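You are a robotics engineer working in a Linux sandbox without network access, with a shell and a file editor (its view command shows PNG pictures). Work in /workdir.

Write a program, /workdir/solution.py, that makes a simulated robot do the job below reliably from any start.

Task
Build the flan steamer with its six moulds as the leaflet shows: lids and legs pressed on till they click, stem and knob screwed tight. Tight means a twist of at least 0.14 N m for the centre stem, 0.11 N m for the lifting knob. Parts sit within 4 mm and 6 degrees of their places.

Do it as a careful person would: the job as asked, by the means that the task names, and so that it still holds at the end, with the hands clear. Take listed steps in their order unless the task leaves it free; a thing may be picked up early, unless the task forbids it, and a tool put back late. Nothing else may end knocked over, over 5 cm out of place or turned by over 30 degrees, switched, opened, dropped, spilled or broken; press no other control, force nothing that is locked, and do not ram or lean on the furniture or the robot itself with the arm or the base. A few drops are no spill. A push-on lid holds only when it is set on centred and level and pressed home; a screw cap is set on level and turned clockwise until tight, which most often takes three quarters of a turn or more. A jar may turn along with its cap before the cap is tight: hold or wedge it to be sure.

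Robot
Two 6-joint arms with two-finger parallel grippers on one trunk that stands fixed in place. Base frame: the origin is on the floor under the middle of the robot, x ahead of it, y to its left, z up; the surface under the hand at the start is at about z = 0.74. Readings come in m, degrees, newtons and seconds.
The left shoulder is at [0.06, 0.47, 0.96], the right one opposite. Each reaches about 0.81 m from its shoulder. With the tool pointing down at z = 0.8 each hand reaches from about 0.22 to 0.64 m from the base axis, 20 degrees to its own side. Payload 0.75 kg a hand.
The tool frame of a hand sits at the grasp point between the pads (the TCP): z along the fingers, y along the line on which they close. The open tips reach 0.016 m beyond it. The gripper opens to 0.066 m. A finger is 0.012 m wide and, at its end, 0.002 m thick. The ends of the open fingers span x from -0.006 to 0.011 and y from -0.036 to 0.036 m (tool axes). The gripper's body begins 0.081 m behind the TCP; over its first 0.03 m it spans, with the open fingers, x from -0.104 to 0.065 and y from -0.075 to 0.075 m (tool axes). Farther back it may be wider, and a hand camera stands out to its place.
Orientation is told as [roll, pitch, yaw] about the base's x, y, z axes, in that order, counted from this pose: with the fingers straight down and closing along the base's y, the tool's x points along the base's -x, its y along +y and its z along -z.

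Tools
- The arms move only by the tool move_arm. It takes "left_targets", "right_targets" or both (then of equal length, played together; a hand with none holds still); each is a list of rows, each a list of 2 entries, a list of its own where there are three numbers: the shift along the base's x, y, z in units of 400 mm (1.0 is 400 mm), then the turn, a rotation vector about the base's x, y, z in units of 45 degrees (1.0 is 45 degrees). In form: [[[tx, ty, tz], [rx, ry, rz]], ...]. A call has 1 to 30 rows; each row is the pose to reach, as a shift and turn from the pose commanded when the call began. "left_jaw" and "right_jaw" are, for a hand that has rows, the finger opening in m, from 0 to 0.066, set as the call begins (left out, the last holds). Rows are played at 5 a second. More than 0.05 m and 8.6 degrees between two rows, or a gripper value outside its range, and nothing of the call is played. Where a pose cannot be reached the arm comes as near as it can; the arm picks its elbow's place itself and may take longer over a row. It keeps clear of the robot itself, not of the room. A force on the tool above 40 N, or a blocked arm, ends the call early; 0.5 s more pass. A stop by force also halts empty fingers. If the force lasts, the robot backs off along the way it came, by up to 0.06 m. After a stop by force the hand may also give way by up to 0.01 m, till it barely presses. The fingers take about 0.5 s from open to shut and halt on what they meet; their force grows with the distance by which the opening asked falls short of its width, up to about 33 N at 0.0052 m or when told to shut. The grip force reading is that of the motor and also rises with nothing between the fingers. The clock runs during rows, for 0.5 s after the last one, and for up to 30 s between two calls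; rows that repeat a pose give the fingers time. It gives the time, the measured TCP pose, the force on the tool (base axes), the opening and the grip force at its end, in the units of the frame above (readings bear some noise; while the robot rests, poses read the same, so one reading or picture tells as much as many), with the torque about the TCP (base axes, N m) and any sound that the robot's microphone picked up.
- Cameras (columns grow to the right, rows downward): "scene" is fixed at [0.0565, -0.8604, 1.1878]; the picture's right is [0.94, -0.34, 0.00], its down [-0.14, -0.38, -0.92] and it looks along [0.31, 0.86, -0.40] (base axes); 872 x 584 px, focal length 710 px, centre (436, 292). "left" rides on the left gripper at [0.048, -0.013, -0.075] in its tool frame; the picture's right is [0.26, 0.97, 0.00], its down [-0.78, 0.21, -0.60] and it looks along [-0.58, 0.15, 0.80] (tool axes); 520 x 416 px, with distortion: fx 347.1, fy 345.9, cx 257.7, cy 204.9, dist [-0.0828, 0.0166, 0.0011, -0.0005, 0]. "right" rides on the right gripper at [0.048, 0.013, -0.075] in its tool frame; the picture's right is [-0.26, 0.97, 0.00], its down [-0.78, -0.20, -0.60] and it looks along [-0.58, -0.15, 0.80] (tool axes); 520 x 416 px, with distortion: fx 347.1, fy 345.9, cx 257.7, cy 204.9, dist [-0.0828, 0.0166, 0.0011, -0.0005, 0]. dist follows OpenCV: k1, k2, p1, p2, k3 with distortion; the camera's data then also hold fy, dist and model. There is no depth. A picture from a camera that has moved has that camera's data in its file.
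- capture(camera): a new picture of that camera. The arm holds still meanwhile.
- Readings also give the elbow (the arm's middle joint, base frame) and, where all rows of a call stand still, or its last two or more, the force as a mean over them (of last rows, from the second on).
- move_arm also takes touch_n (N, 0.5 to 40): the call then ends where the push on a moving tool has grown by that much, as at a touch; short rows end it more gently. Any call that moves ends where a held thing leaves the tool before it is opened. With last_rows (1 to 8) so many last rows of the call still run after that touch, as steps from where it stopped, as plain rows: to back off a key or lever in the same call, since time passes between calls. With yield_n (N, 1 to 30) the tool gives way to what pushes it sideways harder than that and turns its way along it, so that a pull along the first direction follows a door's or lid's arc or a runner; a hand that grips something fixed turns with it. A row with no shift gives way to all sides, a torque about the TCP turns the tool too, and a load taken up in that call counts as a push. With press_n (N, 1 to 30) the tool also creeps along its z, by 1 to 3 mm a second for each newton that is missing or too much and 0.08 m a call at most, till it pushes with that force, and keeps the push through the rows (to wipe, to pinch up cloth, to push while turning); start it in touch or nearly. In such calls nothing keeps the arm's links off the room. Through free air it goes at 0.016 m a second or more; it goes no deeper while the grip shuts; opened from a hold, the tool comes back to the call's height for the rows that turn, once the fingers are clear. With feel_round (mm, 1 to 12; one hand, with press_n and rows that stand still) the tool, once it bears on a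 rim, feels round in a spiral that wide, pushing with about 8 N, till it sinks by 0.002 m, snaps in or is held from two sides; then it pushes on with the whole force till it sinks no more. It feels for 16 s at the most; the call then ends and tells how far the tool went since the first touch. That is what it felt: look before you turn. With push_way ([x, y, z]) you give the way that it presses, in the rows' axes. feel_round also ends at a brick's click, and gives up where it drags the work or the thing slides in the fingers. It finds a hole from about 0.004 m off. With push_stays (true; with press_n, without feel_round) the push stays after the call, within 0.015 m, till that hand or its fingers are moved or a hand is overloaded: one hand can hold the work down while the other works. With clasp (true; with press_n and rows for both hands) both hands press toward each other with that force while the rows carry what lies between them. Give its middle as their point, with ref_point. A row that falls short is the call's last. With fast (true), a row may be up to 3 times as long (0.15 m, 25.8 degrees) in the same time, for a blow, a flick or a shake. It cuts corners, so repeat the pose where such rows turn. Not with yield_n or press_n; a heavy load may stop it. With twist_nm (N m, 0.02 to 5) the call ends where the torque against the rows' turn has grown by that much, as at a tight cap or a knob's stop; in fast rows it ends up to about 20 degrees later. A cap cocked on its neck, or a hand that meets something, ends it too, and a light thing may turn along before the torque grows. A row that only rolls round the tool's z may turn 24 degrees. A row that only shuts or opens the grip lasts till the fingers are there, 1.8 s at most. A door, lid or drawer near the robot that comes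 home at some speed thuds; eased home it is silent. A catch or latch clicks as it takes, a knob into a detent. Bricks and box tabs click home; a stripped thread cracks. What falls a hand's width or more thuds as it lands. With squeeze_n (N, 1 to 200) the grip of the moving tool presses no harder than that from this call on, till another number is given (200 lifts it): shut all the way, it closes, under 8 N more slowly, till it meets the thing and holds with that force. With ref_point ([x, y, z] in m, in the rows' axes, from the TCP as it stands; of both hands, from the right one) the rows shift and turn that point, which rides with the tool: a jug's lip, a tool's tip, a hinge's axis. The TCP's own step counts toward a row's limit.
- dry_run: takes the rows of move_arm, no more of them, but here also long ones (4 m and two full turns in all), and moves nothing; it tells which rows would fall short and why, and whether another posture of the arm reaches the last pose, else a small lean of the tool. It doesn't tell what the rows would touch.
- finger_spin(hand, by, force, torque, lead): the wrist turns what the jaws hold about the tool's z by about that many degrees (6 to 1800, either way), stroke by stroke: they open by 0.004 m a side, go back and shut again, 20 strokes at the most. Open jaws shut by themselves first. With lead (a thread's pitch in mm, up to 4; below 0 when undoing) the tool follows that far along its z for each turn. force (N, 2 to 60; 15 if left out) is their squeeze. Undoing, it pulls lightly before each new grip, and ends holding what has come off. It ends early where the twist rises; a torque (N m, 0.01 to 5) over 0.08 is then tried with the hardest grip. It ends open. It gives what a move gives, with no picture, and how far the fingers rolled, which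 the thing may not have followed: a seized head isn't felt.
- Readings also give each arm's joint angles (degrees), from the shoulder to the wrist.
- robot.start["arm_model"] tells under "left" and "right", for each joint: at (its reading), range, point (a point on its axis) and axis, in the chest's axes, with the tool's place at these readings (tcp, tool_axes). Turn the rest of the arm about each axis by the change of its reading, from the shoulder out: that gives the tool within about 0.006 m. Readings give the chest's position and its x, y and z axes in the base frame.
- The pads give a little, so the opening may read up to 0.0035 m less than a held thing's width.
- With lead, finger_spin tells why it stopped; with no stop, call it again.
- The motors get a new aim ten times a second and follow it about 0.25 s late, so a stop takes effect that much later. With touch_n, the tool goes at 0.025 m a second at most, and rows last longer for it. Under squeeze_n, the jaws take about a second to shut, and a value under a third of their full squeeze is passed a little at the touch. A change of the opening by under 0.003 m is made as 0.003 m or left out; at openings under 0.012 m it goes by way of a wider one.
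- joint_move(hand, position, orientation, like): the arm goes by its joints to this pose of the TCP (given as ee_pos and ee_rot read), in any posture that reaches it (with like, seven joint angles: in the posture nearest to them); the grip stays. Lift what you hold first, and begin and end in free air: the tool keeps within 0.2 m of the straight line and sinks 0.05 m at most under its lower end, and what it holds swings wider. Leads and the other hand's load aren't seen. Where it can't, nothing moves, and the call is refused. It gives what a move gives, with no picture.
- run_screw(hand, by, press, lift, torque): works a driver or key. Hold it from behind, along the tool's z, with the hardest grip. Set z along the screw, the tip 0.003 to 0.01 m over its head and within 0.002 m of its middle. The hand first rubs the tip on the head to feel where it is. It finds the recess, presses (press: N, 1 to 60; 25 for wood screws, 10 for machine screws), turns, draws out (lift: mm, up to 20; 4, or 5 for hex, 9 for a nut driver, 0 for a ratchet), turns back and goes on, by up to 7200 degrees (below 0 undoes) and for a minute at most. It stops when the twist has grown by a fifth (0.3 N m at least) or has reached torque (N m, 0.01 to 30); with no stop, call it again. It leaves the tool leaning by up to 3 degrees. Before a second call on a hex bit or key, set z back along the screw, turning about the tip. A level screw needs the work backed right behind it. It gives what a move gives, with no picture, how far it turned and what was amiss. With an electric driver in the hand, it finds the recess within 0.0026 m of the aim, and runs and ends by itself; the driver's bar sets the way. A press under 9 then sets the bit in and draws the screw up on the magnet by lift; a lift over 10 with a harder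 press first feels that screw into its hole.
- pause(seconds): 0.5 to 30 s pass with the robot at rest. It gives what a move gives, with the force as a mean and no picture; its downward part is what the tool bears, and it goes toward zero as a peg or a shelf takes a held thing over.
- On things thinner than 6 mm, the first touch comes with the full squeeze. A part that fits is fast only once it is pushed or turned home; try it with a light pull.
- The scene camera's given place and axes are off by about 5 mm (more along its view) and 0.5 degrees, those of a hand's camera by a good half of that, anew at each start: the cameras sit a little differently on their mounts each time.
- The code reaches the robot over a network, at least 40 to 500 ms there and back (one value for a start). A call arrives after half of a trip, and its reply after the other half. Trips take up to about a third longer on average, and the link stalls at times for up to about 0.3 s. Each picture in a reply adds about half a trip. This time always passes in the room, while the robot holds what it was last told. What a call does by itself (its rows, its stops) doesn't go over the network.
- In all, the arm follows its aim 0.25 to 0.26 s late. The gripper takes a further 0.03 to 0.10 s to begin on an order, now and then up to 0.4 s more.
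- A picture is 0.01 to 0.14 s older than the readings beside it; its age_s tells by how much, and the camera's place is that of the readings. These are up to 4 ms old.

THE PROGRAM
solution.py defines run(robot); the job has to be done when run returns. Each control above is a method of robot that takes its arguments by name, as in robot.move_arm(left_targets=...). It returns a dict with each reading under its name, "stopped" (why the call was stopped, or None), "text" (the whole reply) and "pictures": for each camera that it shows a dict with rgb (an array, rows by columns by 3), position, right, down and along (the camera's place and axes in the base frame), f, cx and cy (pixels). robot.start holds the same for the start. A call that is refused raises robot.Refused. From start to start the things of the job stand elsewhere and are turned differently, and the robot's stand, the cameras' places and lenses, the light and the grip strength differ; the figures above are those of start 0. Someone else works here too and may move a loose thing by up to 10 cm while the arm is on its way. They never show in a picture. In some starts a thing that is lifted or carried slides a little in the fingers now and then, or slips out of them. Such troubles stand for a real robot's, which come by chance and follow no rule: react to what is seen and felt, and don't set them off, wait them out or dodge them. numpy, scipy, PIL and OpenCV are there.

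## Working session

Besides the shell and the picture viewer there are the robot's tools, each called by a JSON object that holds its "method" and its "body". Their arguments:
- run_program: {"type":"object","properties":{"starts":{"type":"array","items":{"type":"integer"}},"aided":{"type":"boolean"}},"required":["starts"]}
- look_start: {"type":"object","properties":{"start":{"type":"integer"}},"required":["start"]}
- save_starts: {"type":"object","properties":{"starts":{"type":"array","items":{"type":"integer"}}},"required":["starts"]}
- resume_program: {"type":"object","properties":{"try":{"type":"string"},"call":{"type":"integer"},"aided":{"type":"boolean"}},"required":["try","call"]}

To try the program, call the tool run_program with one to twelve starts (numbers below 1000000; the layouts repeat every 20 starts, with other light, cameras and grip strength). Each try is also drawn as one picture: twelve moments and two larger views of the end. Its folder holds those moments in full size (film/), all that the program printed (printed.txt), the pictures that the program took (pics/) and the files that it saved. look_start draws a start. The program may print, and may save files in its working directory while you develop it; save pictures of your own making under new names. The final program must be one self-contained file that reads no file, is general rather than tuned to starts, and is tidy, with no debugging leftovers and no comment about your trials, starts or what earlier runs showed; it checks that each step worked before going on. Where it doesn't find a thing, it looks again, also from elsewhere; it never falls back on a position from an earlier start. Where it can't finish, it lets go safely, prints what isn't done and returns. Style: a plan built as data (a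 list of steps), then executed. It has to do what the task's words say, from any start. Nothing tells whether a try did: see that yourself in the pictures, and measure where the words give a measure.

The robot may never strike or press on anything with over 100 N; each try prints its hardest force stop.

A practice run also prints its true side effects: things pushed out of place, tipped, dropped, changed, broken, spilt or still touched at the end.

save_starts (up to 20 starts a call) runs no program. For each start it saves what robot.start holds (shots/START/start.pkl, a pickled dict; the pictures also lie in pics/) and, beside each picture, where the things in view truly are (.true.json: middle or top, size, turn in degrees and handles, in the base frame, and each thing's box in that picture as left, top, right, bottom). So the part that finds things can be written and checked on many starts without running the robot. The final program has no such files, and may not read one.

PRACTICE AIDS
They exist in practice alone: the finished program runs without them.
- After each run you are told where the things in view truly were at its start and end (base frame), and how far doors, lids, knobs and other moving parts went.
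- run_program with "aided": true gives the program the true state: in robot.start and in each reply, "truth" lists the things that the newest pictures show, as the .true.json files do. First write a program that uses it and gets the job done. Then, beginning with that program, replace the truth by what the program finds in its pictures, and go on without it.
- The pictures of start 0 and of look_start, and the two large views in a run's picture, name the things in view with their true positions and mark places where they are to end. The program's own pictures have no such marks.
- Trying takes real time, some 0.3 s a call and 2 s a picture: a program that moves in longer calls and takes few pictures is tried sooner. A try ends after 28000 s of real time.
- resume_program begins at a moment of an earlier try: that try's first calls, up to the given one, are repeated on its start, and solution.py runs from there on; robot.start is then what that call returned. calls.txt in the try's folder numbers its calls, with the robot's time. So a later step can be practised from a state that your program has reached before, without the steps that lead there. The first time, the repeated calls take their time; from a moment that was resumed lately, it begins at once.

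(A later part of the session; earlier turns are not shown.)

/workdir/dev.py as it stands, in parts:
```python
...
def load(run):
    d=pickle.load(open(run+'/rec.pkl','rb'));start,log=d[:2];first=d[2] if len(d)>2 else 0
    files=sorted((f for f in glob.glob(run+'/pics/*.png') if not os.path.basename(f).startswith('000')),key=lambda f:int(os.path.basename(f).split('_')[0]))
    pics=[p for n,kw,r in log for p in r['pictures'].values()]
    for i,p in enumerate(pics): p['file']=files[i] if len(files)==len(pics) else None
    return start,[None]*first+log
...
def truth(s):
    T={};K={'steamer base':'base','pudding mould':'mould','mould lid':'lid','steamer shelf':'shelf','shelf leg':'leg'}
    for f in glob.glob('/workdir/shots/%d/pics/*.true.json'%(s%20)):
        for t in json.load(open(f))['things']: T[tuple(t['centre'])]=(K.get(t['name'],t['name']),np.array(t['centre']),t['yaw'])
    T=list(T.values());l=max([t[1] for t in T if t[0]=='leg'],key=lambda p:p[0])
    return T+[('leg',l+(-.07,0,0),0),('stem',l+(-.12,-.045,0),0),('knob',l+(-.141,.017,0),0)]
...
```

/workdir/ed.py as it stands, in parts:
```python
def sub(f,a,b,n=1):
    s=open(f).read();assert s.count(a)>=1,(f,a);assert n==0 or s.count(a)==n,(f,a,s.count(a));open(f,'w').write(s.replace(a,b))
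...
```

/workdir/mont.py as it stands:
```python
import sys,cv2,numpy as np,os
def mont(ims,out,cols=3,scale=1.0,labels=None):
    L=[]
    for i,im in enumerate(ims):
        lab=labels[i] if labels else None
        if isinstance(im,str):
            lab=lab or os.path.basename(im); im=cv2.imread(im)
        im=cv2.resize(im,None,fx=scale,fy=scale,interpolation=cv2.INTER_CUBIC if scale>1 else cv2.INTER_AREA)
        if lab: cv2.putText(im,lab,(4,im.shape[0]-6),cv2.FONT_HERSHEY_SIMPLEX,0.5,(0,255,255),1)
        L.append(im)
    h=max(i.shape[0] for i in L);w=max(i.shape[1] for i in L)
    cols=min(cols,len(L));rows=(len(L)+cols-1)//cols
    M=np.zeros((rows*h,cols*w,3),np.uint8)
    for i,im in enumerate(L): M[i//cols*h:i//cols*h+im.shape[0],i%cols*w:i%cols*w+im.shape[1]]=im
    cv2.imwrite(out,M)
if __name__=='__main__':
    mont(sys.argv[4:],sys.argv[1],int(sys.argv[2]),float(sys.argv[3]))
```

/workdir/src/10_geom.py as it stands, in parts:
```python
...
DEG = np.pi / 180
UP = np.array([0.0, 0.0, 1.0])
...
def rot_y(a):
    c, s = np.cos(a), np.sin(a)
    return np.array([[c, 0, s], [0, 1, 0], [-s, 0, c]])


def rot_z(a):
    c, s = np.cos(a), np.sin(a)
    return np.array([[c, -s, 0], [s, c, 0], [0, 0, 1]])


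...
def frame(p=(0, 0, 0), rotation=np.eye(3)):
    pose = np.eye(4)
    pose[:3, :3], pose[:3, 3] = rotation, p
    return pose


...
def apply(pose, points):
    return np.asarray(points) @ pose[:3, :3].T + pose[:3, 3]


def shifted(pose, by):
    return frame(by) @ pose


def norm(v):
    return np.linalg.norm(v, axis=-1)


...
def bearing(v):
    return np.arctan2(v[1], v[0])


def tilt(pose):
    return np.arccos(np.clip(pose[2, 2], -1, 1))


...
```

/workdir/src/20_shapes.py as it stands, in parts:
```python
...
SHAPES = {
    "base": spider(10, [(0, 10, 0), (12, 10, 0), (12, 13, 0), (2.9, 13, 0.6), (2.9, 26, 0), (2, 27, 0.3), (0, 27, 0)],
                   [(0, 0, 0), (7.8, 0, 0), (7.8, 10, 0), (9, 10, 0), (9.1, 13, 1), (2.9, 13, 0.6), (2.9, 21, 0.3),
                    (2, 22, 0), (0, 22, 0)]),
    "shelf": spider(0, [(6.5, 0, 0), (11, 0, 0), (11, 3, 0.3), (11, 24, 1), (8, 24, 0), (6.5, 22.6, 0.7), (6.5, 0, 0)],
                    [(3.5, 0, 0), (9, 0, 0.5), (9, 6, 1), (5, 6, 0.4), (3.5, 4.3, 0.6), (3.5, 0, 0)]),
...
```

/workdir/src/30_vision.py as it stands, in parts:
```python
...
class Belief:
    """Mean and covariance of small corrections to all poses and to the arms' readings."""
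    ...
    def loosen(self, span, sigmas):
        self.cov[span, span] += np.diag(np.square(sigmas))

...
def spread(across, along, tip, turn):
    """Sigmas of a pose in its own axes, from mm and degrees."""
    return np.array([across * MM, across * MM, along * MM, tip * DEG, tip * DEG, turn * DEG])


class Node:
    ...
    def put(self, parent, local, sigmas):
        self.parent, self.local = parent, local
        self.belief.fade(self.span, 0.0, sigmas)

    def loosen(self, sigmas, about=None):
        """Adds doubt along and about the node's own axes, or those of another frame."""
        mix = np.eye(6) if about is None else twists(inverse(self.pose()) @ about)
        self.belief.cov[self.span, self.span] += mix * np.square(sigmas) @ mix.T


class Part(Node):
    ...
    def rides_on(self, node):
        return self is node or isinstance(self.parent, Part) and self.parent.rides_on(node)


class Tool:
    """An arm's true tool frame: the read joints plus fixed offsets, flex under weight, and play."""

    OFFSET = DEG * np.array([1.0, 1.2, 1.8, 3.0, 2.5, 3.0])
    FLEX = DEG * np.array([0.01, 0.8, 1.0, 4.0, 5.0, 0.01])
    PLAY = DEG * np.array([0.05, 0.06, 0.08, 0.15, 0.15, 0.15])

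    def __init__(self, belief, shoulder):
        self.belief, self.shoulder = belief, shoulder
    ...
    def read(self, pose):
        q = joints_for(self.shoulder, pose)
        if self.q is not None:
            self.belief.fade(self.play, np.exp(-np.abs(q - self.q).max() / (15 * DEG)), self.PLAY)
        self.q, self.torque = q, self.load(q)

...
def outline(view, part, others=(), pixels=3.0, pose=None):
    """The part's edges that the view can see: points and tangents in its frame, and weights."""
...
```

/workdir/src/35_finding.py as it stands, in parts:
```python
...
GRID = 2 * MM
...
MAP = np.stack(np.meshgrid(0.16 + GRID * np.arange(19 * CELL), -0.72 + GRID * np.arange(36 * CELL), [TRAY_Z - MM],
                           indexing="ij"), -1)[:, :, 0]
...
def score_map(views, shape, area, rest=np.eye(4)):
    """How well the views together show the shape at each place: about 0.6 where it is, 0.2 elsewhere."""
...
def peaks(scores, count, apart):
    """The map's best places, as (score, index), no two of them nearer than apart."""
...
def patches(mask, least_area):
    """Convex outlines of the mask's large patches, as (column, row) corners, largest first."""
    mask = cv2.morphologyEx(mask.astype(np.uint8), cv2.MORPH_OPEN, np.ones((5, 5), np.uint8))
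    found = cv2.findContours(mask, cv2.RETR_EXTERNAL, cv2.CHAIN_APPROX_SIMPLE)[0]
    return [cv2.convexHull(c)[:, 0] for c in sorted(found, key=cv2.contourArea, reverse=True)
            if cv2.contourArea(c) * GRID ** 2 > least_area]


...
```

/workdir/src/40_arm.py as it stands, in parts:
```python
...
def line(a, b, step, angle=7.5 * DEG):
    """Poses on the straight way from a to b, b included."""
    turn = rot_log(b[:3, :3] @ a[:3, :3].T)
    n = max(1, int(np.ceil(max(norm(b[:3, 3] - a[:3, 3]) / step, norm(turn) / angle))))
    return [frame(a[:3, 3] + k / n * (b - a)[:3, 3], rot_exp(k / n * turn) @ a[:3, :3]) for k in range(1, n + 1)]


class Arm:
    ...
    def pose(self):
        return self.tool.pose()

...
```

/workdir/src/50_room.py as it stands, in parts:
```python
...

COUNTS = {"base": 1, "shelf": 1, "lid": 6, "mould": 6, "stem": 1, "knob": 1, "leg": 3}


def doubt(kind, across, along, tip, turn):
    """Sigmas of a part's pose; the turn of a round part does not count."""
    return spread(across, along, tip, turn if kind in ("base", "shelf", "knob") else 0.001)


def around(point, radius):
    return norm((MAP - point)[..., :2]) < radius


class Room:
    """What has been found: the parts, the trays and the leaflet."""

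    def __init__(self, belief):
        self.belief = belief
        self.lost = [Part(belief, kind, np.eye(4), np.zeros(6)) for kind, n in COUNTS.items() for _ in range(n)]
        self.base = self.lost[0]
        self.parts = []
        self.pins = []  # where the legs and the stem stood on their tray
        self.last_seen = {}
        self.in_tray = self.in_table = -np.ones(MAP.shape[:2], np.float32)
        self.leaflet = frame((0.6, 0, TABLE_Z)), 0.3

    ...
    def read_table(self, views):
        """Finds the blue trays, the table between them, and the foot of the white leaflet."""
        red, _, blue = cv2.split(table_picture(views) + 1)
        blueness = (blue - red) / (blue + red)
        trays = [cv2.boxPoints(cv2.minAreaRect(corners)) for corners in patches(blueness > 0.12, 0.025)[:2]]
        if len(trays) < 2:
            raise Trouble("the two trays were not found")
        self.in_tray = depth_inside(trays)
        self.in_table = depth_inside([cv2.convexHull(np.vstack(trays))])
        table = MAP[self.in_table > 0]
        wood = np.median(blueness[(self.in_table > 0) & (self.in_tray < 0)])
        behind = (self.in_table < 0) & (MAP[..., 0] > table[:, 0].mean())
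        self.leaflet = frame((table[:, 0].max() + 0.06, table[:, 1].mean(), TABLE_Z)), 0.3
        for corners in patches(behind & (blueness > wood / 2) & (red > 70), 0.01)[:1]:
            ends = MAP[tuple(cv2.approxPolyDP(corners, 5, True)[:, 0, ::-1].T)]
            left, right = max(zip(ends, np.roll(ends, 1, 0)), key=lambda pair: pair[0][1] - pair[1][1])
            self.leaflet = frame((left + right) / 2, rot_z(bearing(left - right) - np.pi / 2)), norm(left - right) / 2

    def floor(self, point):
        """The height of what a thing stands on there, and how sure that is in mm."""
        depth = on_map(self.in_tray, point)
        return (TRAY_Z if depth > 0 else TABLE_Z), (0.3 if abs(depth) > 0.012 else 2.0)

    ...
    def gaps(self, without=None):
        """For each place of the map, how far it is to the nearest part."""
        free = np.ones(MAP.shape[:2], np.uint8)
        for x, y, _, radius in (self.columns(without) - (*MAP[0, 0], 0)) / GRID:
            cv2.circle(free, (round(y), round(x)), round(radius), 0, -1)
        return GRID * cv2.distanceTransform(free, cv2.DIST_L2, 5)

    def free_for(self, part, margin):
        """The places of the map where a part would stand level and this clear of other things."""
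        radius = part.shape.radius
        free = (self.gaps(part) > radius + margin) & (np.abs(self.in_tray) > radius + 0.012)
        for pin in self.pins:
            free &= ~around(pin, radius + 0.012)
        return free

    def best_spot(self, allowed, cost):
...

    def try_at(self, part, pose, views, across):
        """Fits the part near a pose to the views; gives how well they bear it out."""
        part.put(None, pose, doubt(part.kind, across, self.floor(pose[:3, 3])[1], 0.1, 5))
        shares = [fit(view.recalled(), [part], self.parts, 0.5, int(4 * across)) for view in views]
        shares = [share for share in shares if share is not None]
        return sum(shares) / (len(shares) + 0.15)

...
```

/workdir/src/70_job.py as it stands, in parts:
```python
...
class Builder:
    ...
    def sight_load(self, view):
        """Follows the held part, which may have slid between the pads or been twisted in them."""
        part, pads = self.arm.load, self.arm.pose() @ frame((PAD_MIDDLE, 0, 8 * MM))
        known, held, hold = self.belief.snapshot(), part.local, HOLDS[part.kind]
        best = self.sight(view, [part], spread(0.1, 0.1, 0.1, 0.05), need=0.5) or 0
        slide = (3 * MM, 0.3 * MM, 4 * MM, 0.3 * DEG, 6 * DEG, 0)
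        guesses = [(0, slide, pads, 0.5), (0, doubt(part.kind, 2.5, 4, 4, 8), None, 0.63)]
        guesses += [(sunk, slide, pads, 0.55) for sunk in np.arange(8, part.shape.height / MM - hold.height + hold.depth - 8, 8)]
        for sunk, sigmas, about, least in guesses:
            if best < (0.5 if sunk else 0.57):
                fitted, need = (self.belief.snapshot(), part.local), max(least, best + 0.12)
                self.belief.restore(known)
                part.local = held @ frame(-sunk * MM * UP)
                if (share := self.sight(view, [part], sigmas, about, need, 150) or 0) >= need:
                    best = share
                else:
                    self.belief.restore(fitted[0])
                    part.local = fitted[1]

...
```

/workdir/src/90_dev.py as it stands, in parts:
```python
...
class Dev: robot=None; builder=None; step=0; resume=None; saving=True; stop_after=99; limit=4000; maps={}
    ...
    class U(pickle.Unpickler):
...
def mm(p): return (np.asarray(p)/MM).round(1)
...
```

```bash
cd /workdir; cat s5.py; echo ------; cat s6.py; ls tmp/ortho_*.npy | wc -l; cat ed.py; cat dev.py
```

```text
from dev import *
R=[]
for f in sorted(glob.glob('tmp/ortho_*.npy')):
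    r,g,bl=cv2.split(np.load(f)+1.);B=(bl-r)/(bl+r);near=(MAP[...,0]<.6)&(r>40)
    lo,hi=np.percentile(B[near],(30,93));o=[]
    for t in (.12,lo+.38,lo+.41,hi-.12,hi-.15,lo+.7*(hi-lo),lo+.75*(hi-lo)):
        P=patches(B>t,.025);T=sorted([cv2.boxPoints(cv2.minAreaRect(c)) for c in P[:2]],key=lambda c:c[0,0])
        s=[x for c in T for x in (2*np.ptp(c[:,0]),2*np.ptp(c[:,1]))];a=[x for c in T for x in sorted((2*norm(c[1]-c[0]),2*norm(c[2]-c[1])))]
        o.append(a+[0]*(4-len(a))+[len(P)])
    R.append(o)
    if f[-6:-4] in('77','38','57','63','43'): print(f[-6:-4],'%.2f %.2f'%(lo,hi),np.array(o)[[1,3,5]].round().astype(int).tolist())
R=np.array(R)
for k in range(R.shape[1]): print(k,'min',R[:,k].min(0),'med',np.median(R[:,k],0),'max',R[:,k].max(0))
------
from dev import *
I=[]
for n in ('034_start63','031_start43','034_start77','031_start57'):
    im=np.load('tmp/ortho_%s.npy'%n);r,g,bl=cv2.split(im+1.);B=(bl-r)/(bl+r);near=(MAP[...,0]<.6)&(r>40)
    lo,hi=np.percentile(B[near],(30,93));t=lo+.75*(hi-lo);im=np.ascontiguousarray(im[...,::-1])
    for c in cv2.findContours(cv2.morphologyEx((B>t).astype(np.uint8),cv2.MORPH_OPEN,np.ones((5,5),np.uint8)),0,1)[0]: cv2.polylines(im,[c],True,(0,0,255))
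    for c in patches(B>t,.025)[:2]: cv2.polylines(im,[cv2.boxPoints(cv2.minAreaRect(c)).astype(np.int32)],True,(0,255,0))
    I.append(im[:320][::-1,::-1])
cv2.imwrite('tmp/m.png',np.vstack([np.hstack(I[:2]),np.hstack(I[2:])]))
34
def sub(f,a,b,n=1):
    s=open(f).read();assert s.count(a)>=1,(f,a);assert n==0 or s.count(a)==n,(f,a,s.count(a));open(f,'w').write(s.replace(a,b))
G,S,V,F,A,R,P,J,D=['/workdir/src/'+n+'.py' for n in '10_geom 20_shapes 30_vision 35_finding 40_arm 50_room 60_planning 70_job 90_dev'.split()]
import glob,pickle,sys,time,json,os
for f in sorted(glob.glob('/workdir/src/*.py')): exec(compile(open(f).read(),f,'exec'))
from mont import mont
def load(run):
    d=pickle.load(open(run+'/rec.pkl','rb'));start,log=d[:2];first=d[2] if len(d)>2 else 0
    files=sorted((f for f in glob.glob(run+'/pics/*.png') if not os.path.basename(f).startswith('000')),key=lambda f:int(os.path.basename(f).split('_')[0]))
    pics=[p for n,kw,r in log for p in r['pictures'].values()]
    for i,p in enumerate(pics): p['file']=files[i] if len(files)==len(pics) else None
    return start,[None]*first+log
def unpack(r):
    return {**r,'pictures':{c:{**p,'rgb':cv2.imread(p['file'])[...,::-1].copy() if p['file'] else cv2.imdecode(p['rgb'],1)} for c,p in r['pictures'].items()}}
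def truth(s):
    T={};K={'steamer base':'base','pudding mould':'mould','mould lid':'lid','steamer shelf':'shelf','shelf leg':'leg'}
    for f in glob.glob('/workdir/shots/%d/pics/*.true.json'%(s%20)):
        for t in json.load(open(f))['things']: T[tuple(t['centre'])]=(K.get(t['name'],t['name']),np.array(t['centre']),t['yaw'])
    T=list(T.values());l=max([t[1] for t in T if t[0]=='leg'],key=lambda p:p[0])
    return T+[('leg',l+(-.07,0,0),0),('stem',l+(-.12,-.045,0),0),('knob',l+(-.141,.017,0),0)]
class Replay:
    """Gives the recorded replies in order."""
    class Refused(Exception): pass
    def __init__(s,run,n=0): s.start,s.log=load(run);s.i=n
    def __getattr__(s,name):
        def call(**kw):
            if s.i>=len(s.log) or s.log[s.i][0]!=name: raise KeyboardInterrupt('replay parts at %d'%s.i)
            s.i+=1;return unpack(s.log[s.i-1][2])
        return call
def state(run,n):
    Dev.saving=False;Dev.robot=Recorder(Replay(run,n));return load_state('%s/state%d.pkl'%(run,n),Dev.robot)
```

```bash
cd /workdir; cat > s7.py <<'E'
from dev import *
def patches2(mask, least_area,k):
    mask = cv2.morphologyEx(mask.astype(np.uint8), cv2.MORPH_OPEN, np.ones((5, 5), np.uint8))
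    mask = cv2.drawContours(mask,cv2.findContours(mask, cv2.RETR_EXTERNAL, cv2.CHAIN_APPROX_SIMPLE)[0],-1,1,-1)
    mask = cv2.morphologyEx(mask, cv2.MORPH_OPEN, np.ones((k, k), np.uint8))
    found = cv2.findContours(mask, cv2.RETR_EXTERNAL, cv2.CHAIN_APPROX_SIMPLE)[0]
    return [cv2.convexHull(c)[:, 0] for c in sorted(found, key=cv2.contourArea, reverse=True)
            if cv2.contourArea(c) * GRID ** 2 > least_area]
R=[]
for f in sorted(glob.glob('tmp/ortho_*.npy')):
    r,g,bl=cv2.split(np.load(f)+1.);B=(bl-r)/(bl+r);near=(MAP[...,0]<.6)&(r>40)
    lo,hi=np.percentile(B[near],(30,93));o=[]
    for t,k in ((.12,1),(lo+.75*(hi-lo),1),(lo+.75*(hi-lo),9),(lo+.75*(hi-lo),15),(lo+.75*(hi-lo),21),(lo+.7*(hi-lo),15),(lo+.8*(hi-lo),15)):
        P=patches2(B>t,.025,k);T=sorted([cv2.boxPoints(cv2.minAreaRect(c)) for c in P[:2]],key=lambda c:c[0,0])
        a=[x for c in T for x in (2*np.ptp(c[:,0]),2*np.ptp(c[:,1]))]
        o.append(a+[0]*(4-len(a))+[len(P)])
    R.append(o)
R=np.array(R)
for k in range(R.shape[1]): print(k,'min',R[:,k].min(0),'med',np.median(R[:,k],0),'max',R[:,k].max(0))
print(np.c_[R[:,1,:4],R[:,3,:4]].round().astype(int))
E
python s7.py
```

```text
0 min [270. 298.   0.   0.   1.] med [301.6 328.2 306.1 329.9   2. ] max [336.1 361.2 415.  413.6   2. ]
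1 min [286.  306.  282.  313.9   2. ] med [300.4 332.2 305.7 331.5   2. ] max [367.1 398.9 351.8 363.6   2. ]
2 min [276.  224.  281.2 258.    2. ] med [296.6 327.4 301.  324.9   2. ] max [444.5 380.4 343.4 355.8   2. ]
3 min [262.  239.1   0.    0.    1. ] med [294.  321.5 291.  318.8   2. ] max [378.7 438.  335.8 346.8   2. ]
4 min [167.3 211.3   0.    0.    1. ] med [288. 313. 290. 316.   2.] max [324.9 355.9 341.9 431.4   2. ]
5 min [276.  232.  278.  242.1   2. ] med [296.6 325.8 297.  322.    2. ] max [333.2 344.5 353.  349.6   2. ]
6 min [265.6 179.3   0.    0.    1. ] med [292.  309.  289.6 315.3   2. ] max [417.5 432.9 394.3 424.5   2. ]
[[296 324 309 336 292 318 306 331]
 [308 339 304 320 280 324 292 280]
 [313 334 321 320 309 332 304 298]
 [300 330 317 348 294 330 301 327]
 [299 333 294 318 299 332 295 324]
 [325 350 295 341 324 342 289 347]
 [296 314 313 337 286 254 310 338]
 [309 337 304 320 379 438 304 290]
 [293 319 352 357 282 308 276 316]
 [302 332 295 332 302 328 290 326]
 [300 324 298 331 294 320 299 320]
 [323 340 284 318 306 339 280 312]
 [287 335 305 336 283 333 296 324]
 [329 357 318 346 316 329 312 342]
 [292 325 286 318 282 314 278 310]
 [286 312 344 352 284 308 276 316]
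 [300 327 302 322 262 278 284 329]
 [360 337 288 324 365 340 282 314]
 [312 339 302 314 309 336 286 288]
 [306 333 324 328 303 317 300 300]
 [294 306 317 343 304 337   0   0]
 [302 321 348 358 294 321 335 347]
 [293 351 294 324 276 306 289 339]
 [367 399 282 332 313 317 280 322]
 [298 322 306 337 288 319 302 326]
 [306 335 284 324 284 320 278 316]
 [312 333 322 325 296 322 320 312]
 [298 330 317 349 294 326 286 318]
 [293 329 284 328 286 325 287 240]
 [307 323 327 348 313 239 305 336]
 [286 312 351 364 284 300 282 322]
 [287 334 288 326 279 298 270 318]
 [310 332 323 328 318 336 310 304]
 [300 320 349 356 282 310 336 342]]
```

```bash
cd /workdir; cat > s7.py <<'E'
from dev import *
def patches2(mask, least_area):
    mask = cv2.morphologyEx(mask.astype(np.uint8), cv2.MORPH_OPEN, np.ones((5, 5), np.uint8))
    found = cv2.findContours(mask, cv2.RETR_EXTERNAL, cv2.CHAIN_APPROX_NONE)[0]
    return [c[:, 0] for c in sorted(found, key=cv2.contourArea, reverse=True) if cv2.contourArea(c) * GRID ** 2 > least_area]
def box_a(c,p):
    m=cv2.fillPoly(np.zeros(MAP.shape[:2],np.uint8),[c],1);P=np.argwhere(m)[::3,::-1];best=[]
    for a in np.arange(-45,45)*DEG:
        R=rot_z(a)[:2,:2];lo,hi=np.percentile(P@R,(p,100-p),0);e=(hi-lo)*p/(100-2*p);lo,hi=lo-e,hi+e
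        best.append((np.prod(hi-lo),a,np.array([lo,(lo[0],hi[1]),hi,(hi[0],lo[1])])@R.T))
    return min(best,key=lambda e:e[0])[1:]
def box_b(c,sm):
    # sides = where most of the outline lies
    mid=cv2.convexHull(c)[:,0];mid=(mid.min(0)+mid.max(0))/2;best=[]
    for a in np.arange(-45,45)*DEG:
        R=rot_z(a)[:2,:2];U=(c-mid)@R;s=0;S=[]
        for u in (*-U.T,*U.T):
            h=np.convolve(np.bincount(u[u>0.6*u.max()].round().astype(int),minlength=200),sm,'same');S.append(h.argmax());s+=h.max()
        lo,hi=-np.array(S[:2]),np.array(S[2:])
        best.append((-s,a,mid+np.array([lo,(lo[0],hi[1]),hi,(hi[0],lo[1])])@R.T))
    return min(best,key=lambda e:e[0])[1:]
R=[]
for f in sorted(glob.glob('tmp/ortho_*.npy')):
    r,g,bl=cv2.split(np.load(f)+1.);B=(bl-r)/(bl+r);near=(MAP[...,0]<.6)&(r>40)
    lo,hi=np.percentile(B[near],(30,93));o=[]
    for t,fn in ((.75,lambda c:box_a(c,2)),(.75,lambda c:box_a(c,4)),(.7,lambda c:box_a(c,4)),(.75,lambda c:box_b(c,[1,2,2,2,1])),(.7,lambda c:box_b(c,[1,2,2,2,1])),(.65,lambda c:box_b(c,[1,2,2,2,1]))):
        P=patches2(B>lo+t*(hi-lo),.025);T=sorted([fn(c) for c in P[:2]],key=lambda c:c[1][0,0])
        a=[x for an,c in T for x in (2*np.ptp(c[:,0]),2*np.ptp(c[:,1]),an/DEG)]
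        o.append(a+[0]*(6-len(a))+[2*(T[1][1][:,0].min()-T[0][1][:,0].max())])
    R.append(o)
R=np.array(R)
for k in range(R.shape[1]): print(k,'min',R[:,k].min(0),'med',np.median(R[:,k],0),'max',R[:,k].max(0))
E
python s7.py
```

```text
0 min [268.8 264.6 -29.  281.2 297.9  -3.  176.3] med [298.  325.2  -1.  297.5 324.9   1.  249.3] max [396.7 368.6  10.  350.7 387.5  18.  284.3]
1 min [267.4 271.7 -30.  283.8 313.8 -19.  176.3] med [318.7 335.8  -1.5 313.6 337.9   6.  235.2] max [415.7 426.3  39.  368.  379.2  20.  270.9]
2 min [269.6 307.2 -25.  280.4 306.5  -7.  191.1] med [311.3 334.8   0.  313.5 335.3   4.5 232.7] max [397.5 369.1  18.  371.1 382.6  19.  269.4]
3 min [251.4 263.5  -7.  265.3 262.9  -6.  236.6] med [292.2 314.    0.  291.4 316.    1.  259. ] max [309.8 334.3   6.  328.9 338.8   8.  281.1]
4 min [268.  278.   -6.  265.4 270.   -6.  231.6] med [293.8 322.1   0.5 293.5 316.5   1.  256.8] max [336.3 351.5   6.  339.6 344.6   9.  280. ]
5 min [276.  287.3  -6.  260.6 292.   -6.  232.5] med [298.2 323.8   0.  291.5 320.    1.  252.4] max [336.4 350.    6.  331.2 342.9   8.  278.1]
```

```bash
cd /workdir; python - <<'E'
from ed import *
sub(F,'''    """Convex outlines of the mask's large patches, as (column, row) corners, largest first."""
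    mask = cv2.morphologyEx(mask.astype(np.uint8), cv2.MORPH_OPEN, np.ones((5, 5), np.uint8))
    found = cv2.findContours(mask, cv2.RETR_EXTERNAL, cv2.CHAIN_APPROX_SIMPLE)[0]
    return [cv2.convexHull(c)[:, 0] for c in sorted(found, key=cv2.contourArea, reverse=True)
            if cv2.contourArea(c) * GRID ** 2 > least_area]
''','''    """Outlines of the mask's large patches, as (column, row) points, largest first."""
    mask = cv2.morphologyEx(mask.astype(np.uint8), cv2.MORPH_OPEN, np.ones((5, 5), np.uint8))
    found = sorted(cv2.findContours(mask, cv2.RETR_EXTERNAL, cv2.CHAIN_APPROX_NONE)[0], key=cv2.contourArea, reverse=True)
    return [points[:, 0] for points in found if cv2.contourArea(points) * GRID ** 2 > least_area]


def rectangle(points):
    """The corners of the rectangle whose sides run along most of a ragged outline."""
    middle, found = (points.min(0) + points.max(0)) / 2, []
    for turn in np.arange(-45, 45) * DEG:
        axes = rot_z(turn)[:2, :2]
        offsets = np.round((points - middle) @ axes).astype(int).T
        votes = [np.convolve(np.bincount(u[u > 0.6 * u.max()]), (1, 2, 2, 2, 1))[2:] for u in (*offsets, *-offsets)]
        a, b, c, d = (side.argmax() for side in votes)
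        found.append((sum(side.max() for side in votes), middle + np.array([(a, b), (a, -d), (-c, -d), (-c, b)]) @ axes.T))
    return max(found, key=lambda entry: entry[0])[1].astype(np.float32)
''')
sub(R,'''        trays = [cv2.boxPoints(cv2.minAreaRect(corners)) for corners in patches(blueness > 0.12, 0.025)[:2]]
        if len(trays) < 2:
''','''        low, high = np.percentile(blueness[(MAP[..., 0] < 0.6) & (red > 40)], (30, 93))
        trays = [rectangle(points) for points in patches(blueness > 0.3 * low + 0.7 * high, 0.025)[:2]]
        if len(trays) < 2:
''')
sub(R,'''        for corners in patches(behind & (blueness > wood / 2) & (red > 70), 0.01)[:1]:
            ends = MAP[tuple(cv2.approxPolyDP(corners, 5, True)[:, 0, ::-1].T)]''','''        for points in patches(behind & (blueness > wood / 2) & (red > 70), 0.01)[:1]:
            ends = MAP[tuple(cv2.approxPolyDP(cv2.convexHull(points), 5, True)[:, 0, ::-1].T)]''')
E
cat > s8.py <<'E'
from dev import *
I=[]
for f in sorted(glob.glob('tmp/ortho_*.npy')):
    im=np.load(f);table_picture=lambda v:im*1.
    r=Room(Belief());r.read_table([]);red,g,bl=cv2.split(im+1.);B=(bl-red)/(bl+red)
    wood=np.median(B[(r.in_table>0)&(r.in_tray<0)]);lo,hi=np.percentile(B[(MAP[...,0]<.6)&(red>40)],(30,93))
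    T=MAP[r.in_table>0];s=int(f.split('start')[1][:-4]);tr=truth(s);leg=[t[1] for t in tr if t[0]=='stem'][0]
    white=np.median(B[around(apply(r.leaflet[0],(.08,0,0)),.03)])
    print(s,'lo %.2f wood %.2f white %.2f hi %.2f'%(lo,wood,white,hi),'table',mm(T.min(0)[:2]-leg[:2]).round(),mm(T.max(0)[:2]-leg[:2]).round(),'leaf',mm(r.leaflet[0][:2,3]-leg[:2]).round(),'%.0f %.2f'%(bearing(r.leaflet[0][:,0])/DEG,r.leaflet[1]))
E
python s8.py
```

```text
Traceback (most recent call last):
  File "/workdir/s8.py", line 5, in <module>
    r=Room(Belief());r.read_table([]);red,g,bl=cv2.split(im+1.);B=(bl-red)/(bl+red)
                     ~~~~~~~~~~~~^^^^
  File "/workdir/src/50_room.py", line 45, in read_table
    red, _, blue = cv2.split(table_picture(views) + 1)
                             ~~~~~~~~~~~~~^^^^^^^
  File "/workdir/src/35_finding.py", line 78, in table_picture
    return np.take_along_axis(layers, middle, 0)[0] % 256.0
           ~~~~~~~~~~~~~~~~~~^^^^^^^^^^^^^^^^^^^
IndexError: index 0 is out of bounds for axis 0 with size 0
```

```bash
cd /workdir; sed -i 's/table_picture=lambda v:im\*1\./Room.read_table.__globals__["table_picture"]=lambda v:im*1./' s8.py; python s8.py
```

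```text
25 lo -0.34 wood -0.22 white -0.04 hi 0.23 table [-157.  -26.] [181. 814.] leaf [294. 351.] 1 0.19
27 lo -0.27 wood -0.18 white -0.02 hi 0.26 table [-159.  -26.] [177. 830.] leaf [214. 280.] -0 0.20
28 lo -0.27 wood -0.15 white 0.06 hi 0.30 table [-165.  -58.] [175. 828.] leaf [241. 245.] 13 0.15
29 lo -0.34 wood -0.24 white -0.09 hi 0.23 table [-187.  -38.] [171. 800.] leaf [277. 264.] 17 0.20
30 lo -0.27 wood -0.17 white -0.01 hi 0.27 table [-163.  -26.] [165. 820.] leaf [268. 422.] 12 0.20
31 lo -0.33 wood -0.22 white -0.04 hi 0.24 table [-177.  -56.] [191. 800.] leaf [241. 292.] 13 0.20
33 lo -0.30 wood -0.21 white -0.07 hi 0.25 table [-169.  -36.] [177. 828.] leaf [228. 474.] -2 0.17
35 lo -0.33 wood -0.23 white -0.05 hi 0.22 table [-147.  -48.] [163. 812.] leaf [256. 339.] 2 0.15
38 lo -0.36 wood -0.25 white -0.08 hi 0.16 table [-175.  -46.] [171. 802.] leaf [247. 455.] -19 0.11
39 lo -0.30 wood -0.20 white -0.02 hi 0.26 table [-159.  -54.] [167. 812.] leaf [240. 541.] 3 0.15
24 lo -0.36 wood -0.24 white -0.13 hi 0.21 table [-169.  -26.] [159. 820.] leaf [259. 358.] -7 0.19
26 lo -0.33 wood -0.20 white -0.08 hi 0.25 table [-177.  -30.] [181. 794.] leaf [236. 479.] 2 0.08
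32 lo -0.32 wood -0.23 white -0.06 hi 0.22 table [-177.  -10.] [167. 806.] leaf [198. 257.] 1 0.12
34 lo -0.34 wood -0.24 white -0.11 hi 0.20 table [-195.  -44.] [195. 830.] leaf [220. 328.] 7 0.20
36 lo -0.33 wood -0.22 white -0.06 hi 0.24 table [-171.  -34.] [149. 792.] leaf [250. 420.] 0 0.17
38 lo -0.36 wood -0.25 white -0.08 hi 0.16 table [-173.  -34.] [171. 802.] leaf [248. 460.] -19 0.11
42 lo -0.25 wood -0.15 white 0.01 hi 0.30 table [-197.   -2.] [149. 804.] leaf [216. 395.] -8 0.13
43 lo -0.35 wood -0.21 white -0.04 hi 0.20 table [-165.  -78.] [189. 784.] leaf [278. 453.] 11 0.11
47 lo -0.31 wood -0.19 white -0.01 hi 0.24 table [-153.  -28.] [177. 818.] leaf [210. 282.] -1 0.20
48 lo -0.34 wood -0.23 white -0.05 hi 0.22 table [-165.  -52.] [165. 826.] leaf [243. 236.] 13 0.13
57 lo -0.27 wood -0.14 white -0.02 hi 0.32 table [-189.  -22.] [151. 832.] leaf [238. 329.] 8 0.18
58 lo -0.37 wood -0.24 white -0.06 hi 0.19 table [-175.  -44.] [179. 810.] leaf [246. 449.] -19 0.12
62 lo -0.36 wood -0.25 white -0.06 hi 0.21 table [-189.   -4.] [153. 812.] leaf [206. 272.] -0 0.12
63 lo -0.36 wood -0.22 white -0.04 hi 0.20 table [-163.  -84.] [187. 790.] leaf [280. 433.] 9 0.14
64 lo -0.29 wood -0.18 white -0.00 hi 0.27 table [-165.  -26.] [159. 822.] leaf [256. 341.] -7 0.20
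66 lo -0.28 wood -0.15 white 0.00 hi 0.30 table [-177.  -30.] [181. 798.] leaf [234. 480.] 4 0.07
68 lo -0.33 wood -0.20 white -0.02 hi 0.24 table [-165.  -54.] [169. 822.] leaf [244. 237.] 12 0.13
69 lo -0.33 wood -0.21 white -0.07 hi 0.25 table [-181.  -38.] [171. 794.] leaf [278. 271.] 16 0.21
76 lo -0.34 wood -0.22 white -0.08 hi 0.26 table [-173.  -36.] [153. 792.] leaf [255. 379.] 1 0.21
77 lo -0.36 wood -0.22 white -0.04 hi 0.18 table [-185.  -32.] [153. 832.] leaf [245. 344.] 12 0.17
78 lo -0.32 wood -0.18 white -0.00 hi 0.26 table [-177.  -50.] [175. 804.] leaf [246. 462.] -20 0.11
82 lo -0.31 wood -0.23 white -0.07 hi 0.21 table [-177.    4.] [151. 806.] leaf [212. 383.] -6 0.14
88 lo -0.33 wood -0.21 white -0.02 hi 0.22 table [-165.  -54.] [171. 826.] leaf [250. 224.] 14 0.14
98 lo -0.37 wood -0.25 white -0.09 hi 0.20 table [-177.  -48.] [175. 806.] leaf [212. 265.] 1 0.10
```

```bash
cd /workdir; cat > s9.py <<'E'
from dev import *
I=[]
for n in ('034_start98','034_start78','034_start66','031_start42','031_start48','034_start62'):
    im=np.load('tmp/ortho_%s.npy'%n);Room.read_table.__globals__["table_picture"]=lambda v:im*1.
    r=Room(Belief());r.read_table([]);red,g,bl=cv2.split(im+1.);B=(bl-red)/(bl+red)
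    wood=np.median(B[(r.in_table>0)&(r.in_tray<0)])
    o=np.ascontiguousarray(im[...,::-1]).astype(np.uint8)
    behind=(r.in_table<0)&(MAP[...,0]>MAP[r.in_table>0][:,0].mean())
    for m,col in ((behind&(B>wood/2)&(red>70),(0,0,255)),(behind&(B>wood+.08)&(red>70),(255,0,0)),(r.in_tray>0,(0,255,0))):
        for c in patches(m,.005): cv2.polylines(o,[c],True,col)
    e=[((apply(r.leaflet[0],(0,s*r.leaflet[1],0))-MAP[0,0])/GRID)[1::-1].astype(int) for s in (1,-1)]
    cv2.line(o,tuple(map(int,e[0])),tuple(map(int,e[1])),(0,255,255),2)
    I.append(o[::-1,::-1])
cv2.imwrite('tmp/m.png',np.vstack([np.hstack(I[k:k+2]) for k in (0,2,4)]))
E
python s9.py
```

```text
(no output)
```

View /workdir/tmp/m.png

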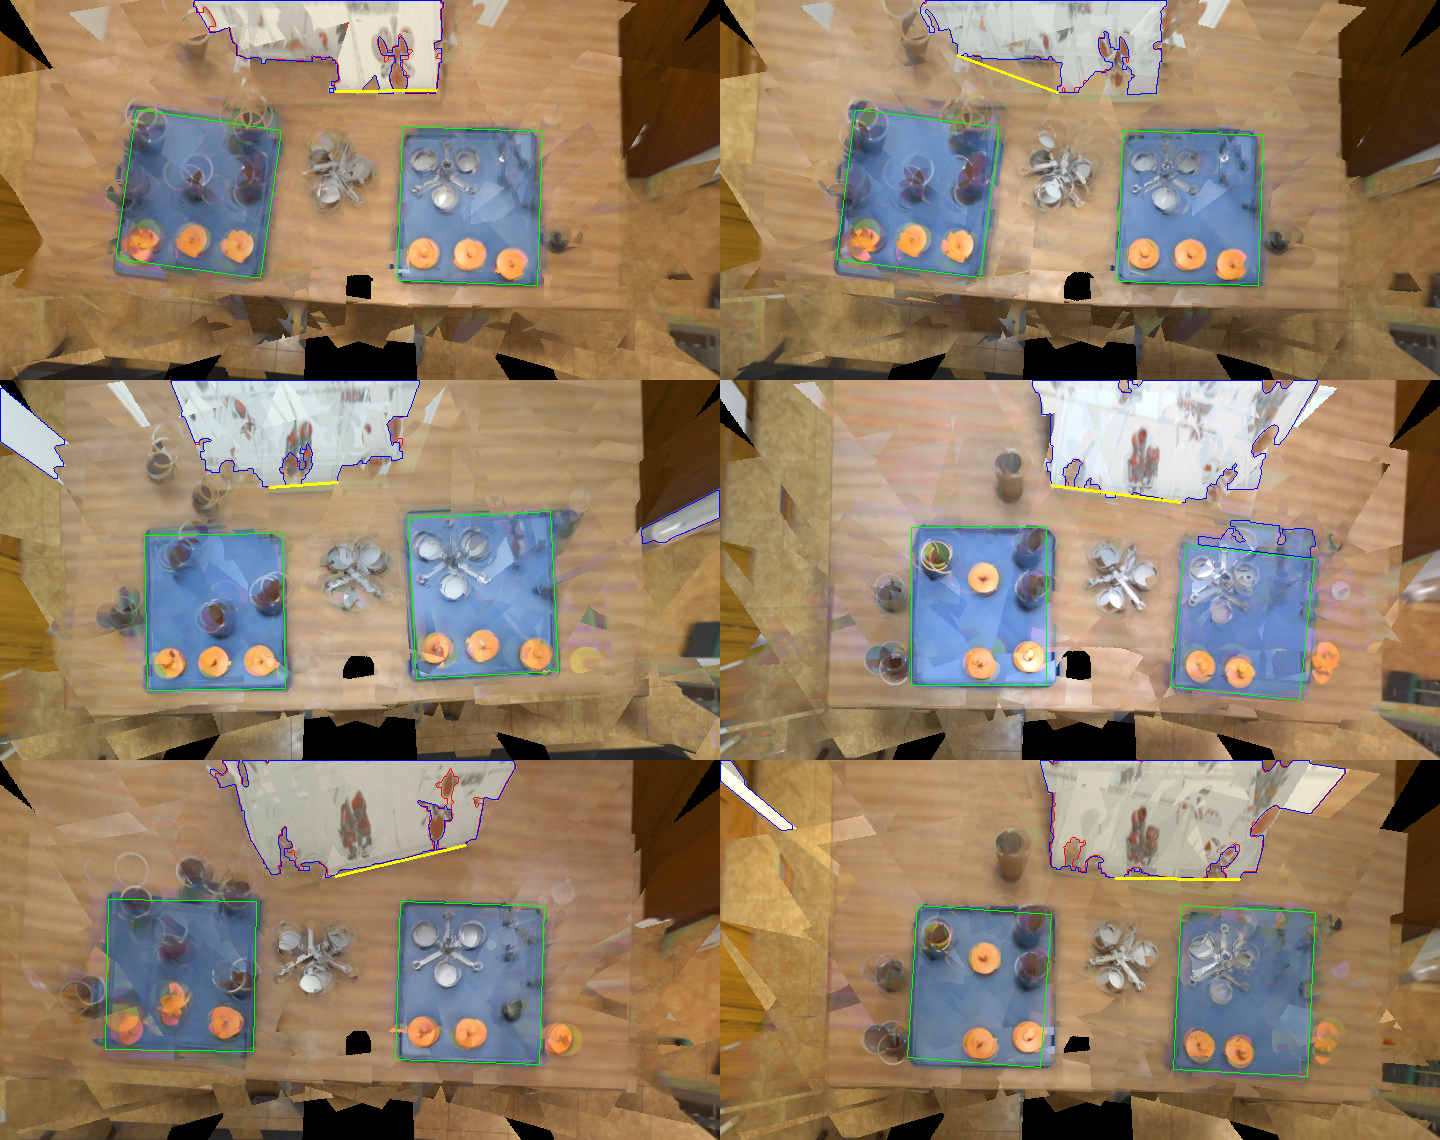

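```bash
cd /workdir; for d in runs/029* runs/031* runs/034*; do s=${d##*start}; echo "$((s%20)) $s $(grep -h leaflet $d/log.txt | head -1)"; done | sort -n; cat s4.py | head -30
```

```text
2 42     lost [] leaflet [ 713. -149.] -4 0.21
2 62     lost [] leaflet [ 714. -150.] -3 0.21
2 82     lost [] leaflet [ 713. -151.] -3 0.21
3 43     lost [] leaflet [733. -10.] 1 0.21
3 63     lost [] leaflet [732. -12.] 2 0.21
4 24     lost [] leaflet [742. -37.] -4 0.21
4 64     lost [] leaflet [738. -37.] -3 0.20
5 25     lost [] leaflet [694. -67.] 2 0.21
6 26     lost [] leaflet [738.  92.] -1 0.21
6 66     lost [] leaflet [736.  72.] -1 0.19
7 27     lost [] leaflet [ 575. -151.] -4 0.21
7 47     lost [] leaflet [ 575. -152.] -4 0.21
8 28     lost [] leaflet [717.   3.] 13 0.20
8 48     lost [] leaflet [721.   4.] 13 0.21
8 68     lost [] leaflet [726.   0.] 15 0.21
8 88     lost [] leaflet [724.  -1.] 15 0.21
9 29     lost [] leaflet [ 692. -149.] 15 0.21
9 69     lost [] leaflet [ 692. -149.] 15 0.21
10 30     lost [] leaflet [637.  -3.] 12 0.21
11 31     lost [] leaflet [ 662. -133.] 8 0.21
12 32     lost [] leaflet [ 573. -163.] 1 0.20
13 33     lost [] leaflet [655.   3.] 4 0.21
14 34     lost [] leaflet [ 641. -133.] 4 0.21
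15 35     lost [] leaflet [665. -19.] 0 0.21
16 36     lost [] leaflet [753. -75.] -1 0.21
16 76     lost [] leaflet [753. -77.] -1 0.21
17 57     lost [] leaflet [729. -38.] 15 0.21
17 77 
18 38     lost [] leaflet [768.  81.] 3 0.21
18 38     lost [] leaflet [770.  82.] 3 0.21
18 58     lost [] leaflet [770.  82.] 3 0.21
18 78     lost [] leaflet [769.  81.] 3 0.21
18 98     lost [] leaflet [765.  91.] 2 0.20
19 39     lost [] leaflet [672.  17.] 4 0.21
"""orthophotos of all recorded surveys -> tmp/ortho_*.npy"""
from dev import *
def one(run):
    out='tmp/ortho_%s.npy'%run[5:]
    if not os.path.exists(out):
        Dev.saving=False;Dev.robot=Recorder(Replay(run,0));b=Builder(Dev.robot)
        def rt(views): np.save(out,table_picture(views).astype(np.uint8));raise KeyboardInterrupt
        b.room.read_table=rt
        try: b.survey(None)
        except KeyboardInterrupt: pass
    if not os.path.exists(out): return run,'none'
    r,g,bl=cv2.split(np.load(out)+1.);B=(bl-r)/(bl+r)
    m=run if os.path.exists(run+'/maps.pkl') and '77' not in run else 'runs/031_start57'
    tr,tb=pickle.load(open(m+'/maps.pkl','rb'))
    f=lambda a,p:' '.join('%5.2f'%x for x in np.percentile(a,p))
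    return run[5:],'L',f(B[(tr>.01)&(MAP[...,1]>0)],[35,50,90]),'R',f(B[(tr>.01)&(MAP[...,1]<0)],[35,50,90]),'wood',f(B[(tr<-.01)&(tb>0)],[20,50,75]),'lf',f(B[(tb<0)&(MAP[...,0]>.7)&(MAP[...,0]<.8)&(abs(MAP[...,1])<.1)],[50])
if __name__=='__main__':
    from multiprocessing import Pool
    for o in Pool(2).imap(one,sorted(glob.glob('runs/029_*')+glob.glob('runs/03[14]_*'))): print(*o)
```

```bash
cd /workdir; mkdir -p old/v35 && cp src/*.py old/v35/
python - <<'E'
from ed import *
import re
# doubt becomes a method
sub(R,'''def doubt(kind, across, along, tip, turn):
    """Sigmas of a part's pose; the turn of a round part does not count."""
    return spread(across, along, tip, turn if kind in ("base", "shelf", "knob") else 0.001)


def around(point, radius):
    return norm((MAP - point)[..., :2]) < radius
''','''def around(point, radius):
    return norm((MAP - point)[..., :2]) < radius


def lying(shape, yaw):
    """The pose of a rod that lies with its middle on the origin and its top toward yaw."""
    return frame(shape.radius * UP, rot_z(yaw) @ rot_y(90 * DEG)) @ frame(-shape.height / 2 * UP)
''')
sub(R,'''"knob": 1, "leg": 3}
''','''"knob": 1, "leg": 3}
RODS = ("stem", "leg")  # these end on their side if they fall
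''')
sub(V,'''        return self is node or isinstance(self.parent, Part) and self.parent.rides_on(node)
''','''        return self is node or isinstance(self.parent, Part) and self.parent.rides_on(node)

    def lies(self):
        return tilt(self.pose()) > 60 * DEG

    def doubt(self, across, along, tip, turn):
        """Sigmas of its pose. The turn of a round part does not count; one that lies may be off in any way."""
        if self.lies():
            return spread(across, across, turn, 0.001)
        return spread(across, along, tip, turn if self.kind in ("base", "shelf", "knob") else 0.001)
''')
for f in (R,J):
    s=open(f).read();s=s.replace('doubt(part.kind, ','part.doubt(');open(f,'w').write(s)
sub(R,'''        part.put(None, pose, part.doubt(across, self.floor(pose[:3, 3])[1], 0.1, 5))
''','''        part.put(None, pose, np.zeros(6))
        part.loosen(part.doubt(across, self.floor(pose[:3, 3])[1], 0.1, 5))
''')
sub(R,'''        self.pins = []  # where the legs and the stem stood on their tray
''','''        self.pins = []  # where the rods stood on their tray
''')
sub(R,'''    def free_for(self, part, margin):
        """The places of the map where a part would stand level and this clear of other things."""
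        radius = part.shape.radius
        free = (self.gaps(part) > radius + margin) & (np.abs(self.in_tray) > radius + 0.012)
        for pin in self.pins:
            free &= ~around(pin, radius + 0.012)
        return free
''','''    def flat(self):
        """For each place of the map, how far it is to a tray's rim or pin."""
        return np.min([np.abs(self.in_tray)] + [norm((MAP - pin)[..., :2]) for pin in self.pins], 0)

    def free_for(self, part, margin):
        """The places of the map where a part would stand level and this clear of other things."""
        return (self.gaps(part) > part.shape.radius + margin) & (self.flat() > part.shape.radius + 0.012)
''')
sub(R,'''    def try_at(self''','''    def fallen_candidates(self, kind, views, area, count):
        rests = [lying(SHAPES[kind], yaw * DEG) for yaw in range(0, 360, 9)]
        found = [(score, shifted(rest, (*MAP[index][:2], self.floor(MAP[index])[0])))
                 for rest in rests for score, index in peaks(score_map(views, SHAPES[kind], area, rest), 1, 0)]
        return [pose for _, pose in sorted(found, key=lambda entry: -entry[0])[:count]]

    def try_at(self''')
E
grep -n "doubt(" src/*.py | grep -v "part.doubt" ; grep -n "340\|341\|344" runs/034_start64/log.txt | head; sed -n '/take stem/,+14p' runs/034_start64/log.txt
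```

```text
src/30_vision.py:186:    def doubt(self, across, along, tip, turn):
130: 190  340s    sight lid 1 s0.1 0.78 [ 3.   0.1 29.3]
131: 190  340s    sight base 6 s2.0 0.85 [361.8 -18.2 739.5]
257: 340  571s  insert [357.3 -21.9 753.8] yaw 15 lean -0
258:  #341 move_arm STOP stopped in row 4 (right hand): the held thing left the tool; the commanded pose is now the measured one stopped in row 4 (right hand): the held thing left the tool; the commanded pose is now the measured one
260: 344  577s SEARCH stem [ 476.2 -348.4  807.8]
 333  559s take stem right [ 471.9 -372.   743.9] yaw 15 lean -0
 336  566s    sight stem 1 s3.0 0.82 [ 472.3 -371.9  743.7]
 338  568s    sight stem 1 s0.7 0.76 [ 472.7 -372.1  743.7]
 338  568s   settled [0.3 0.3 0.2] q [13 22 97  2 60  0]
 339  570s   closed 22.2
 340  571s  insert [357.3 -21.9 753.8] yaw 15 lean -0
  #341 move_arm STOP stopped in row 4 (right hand): the held thing left the tool; the commanded pose is now the measured one stopped in row 4 (right hand): the held thing left the tool; the commanded pose is now the measured one
put_on stem: a part slipped out
 344  577s SEARCH stem [ 476.2 -348.4  807.8]
 351  591s SEARCH stem [ 514. -410.  744.]
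Stopped: no stem was found. Not done: put_on stem, tighten stem, put_on mould, put_on lid, put_on knob, tighten knob
 456  880s END cpu 165
```

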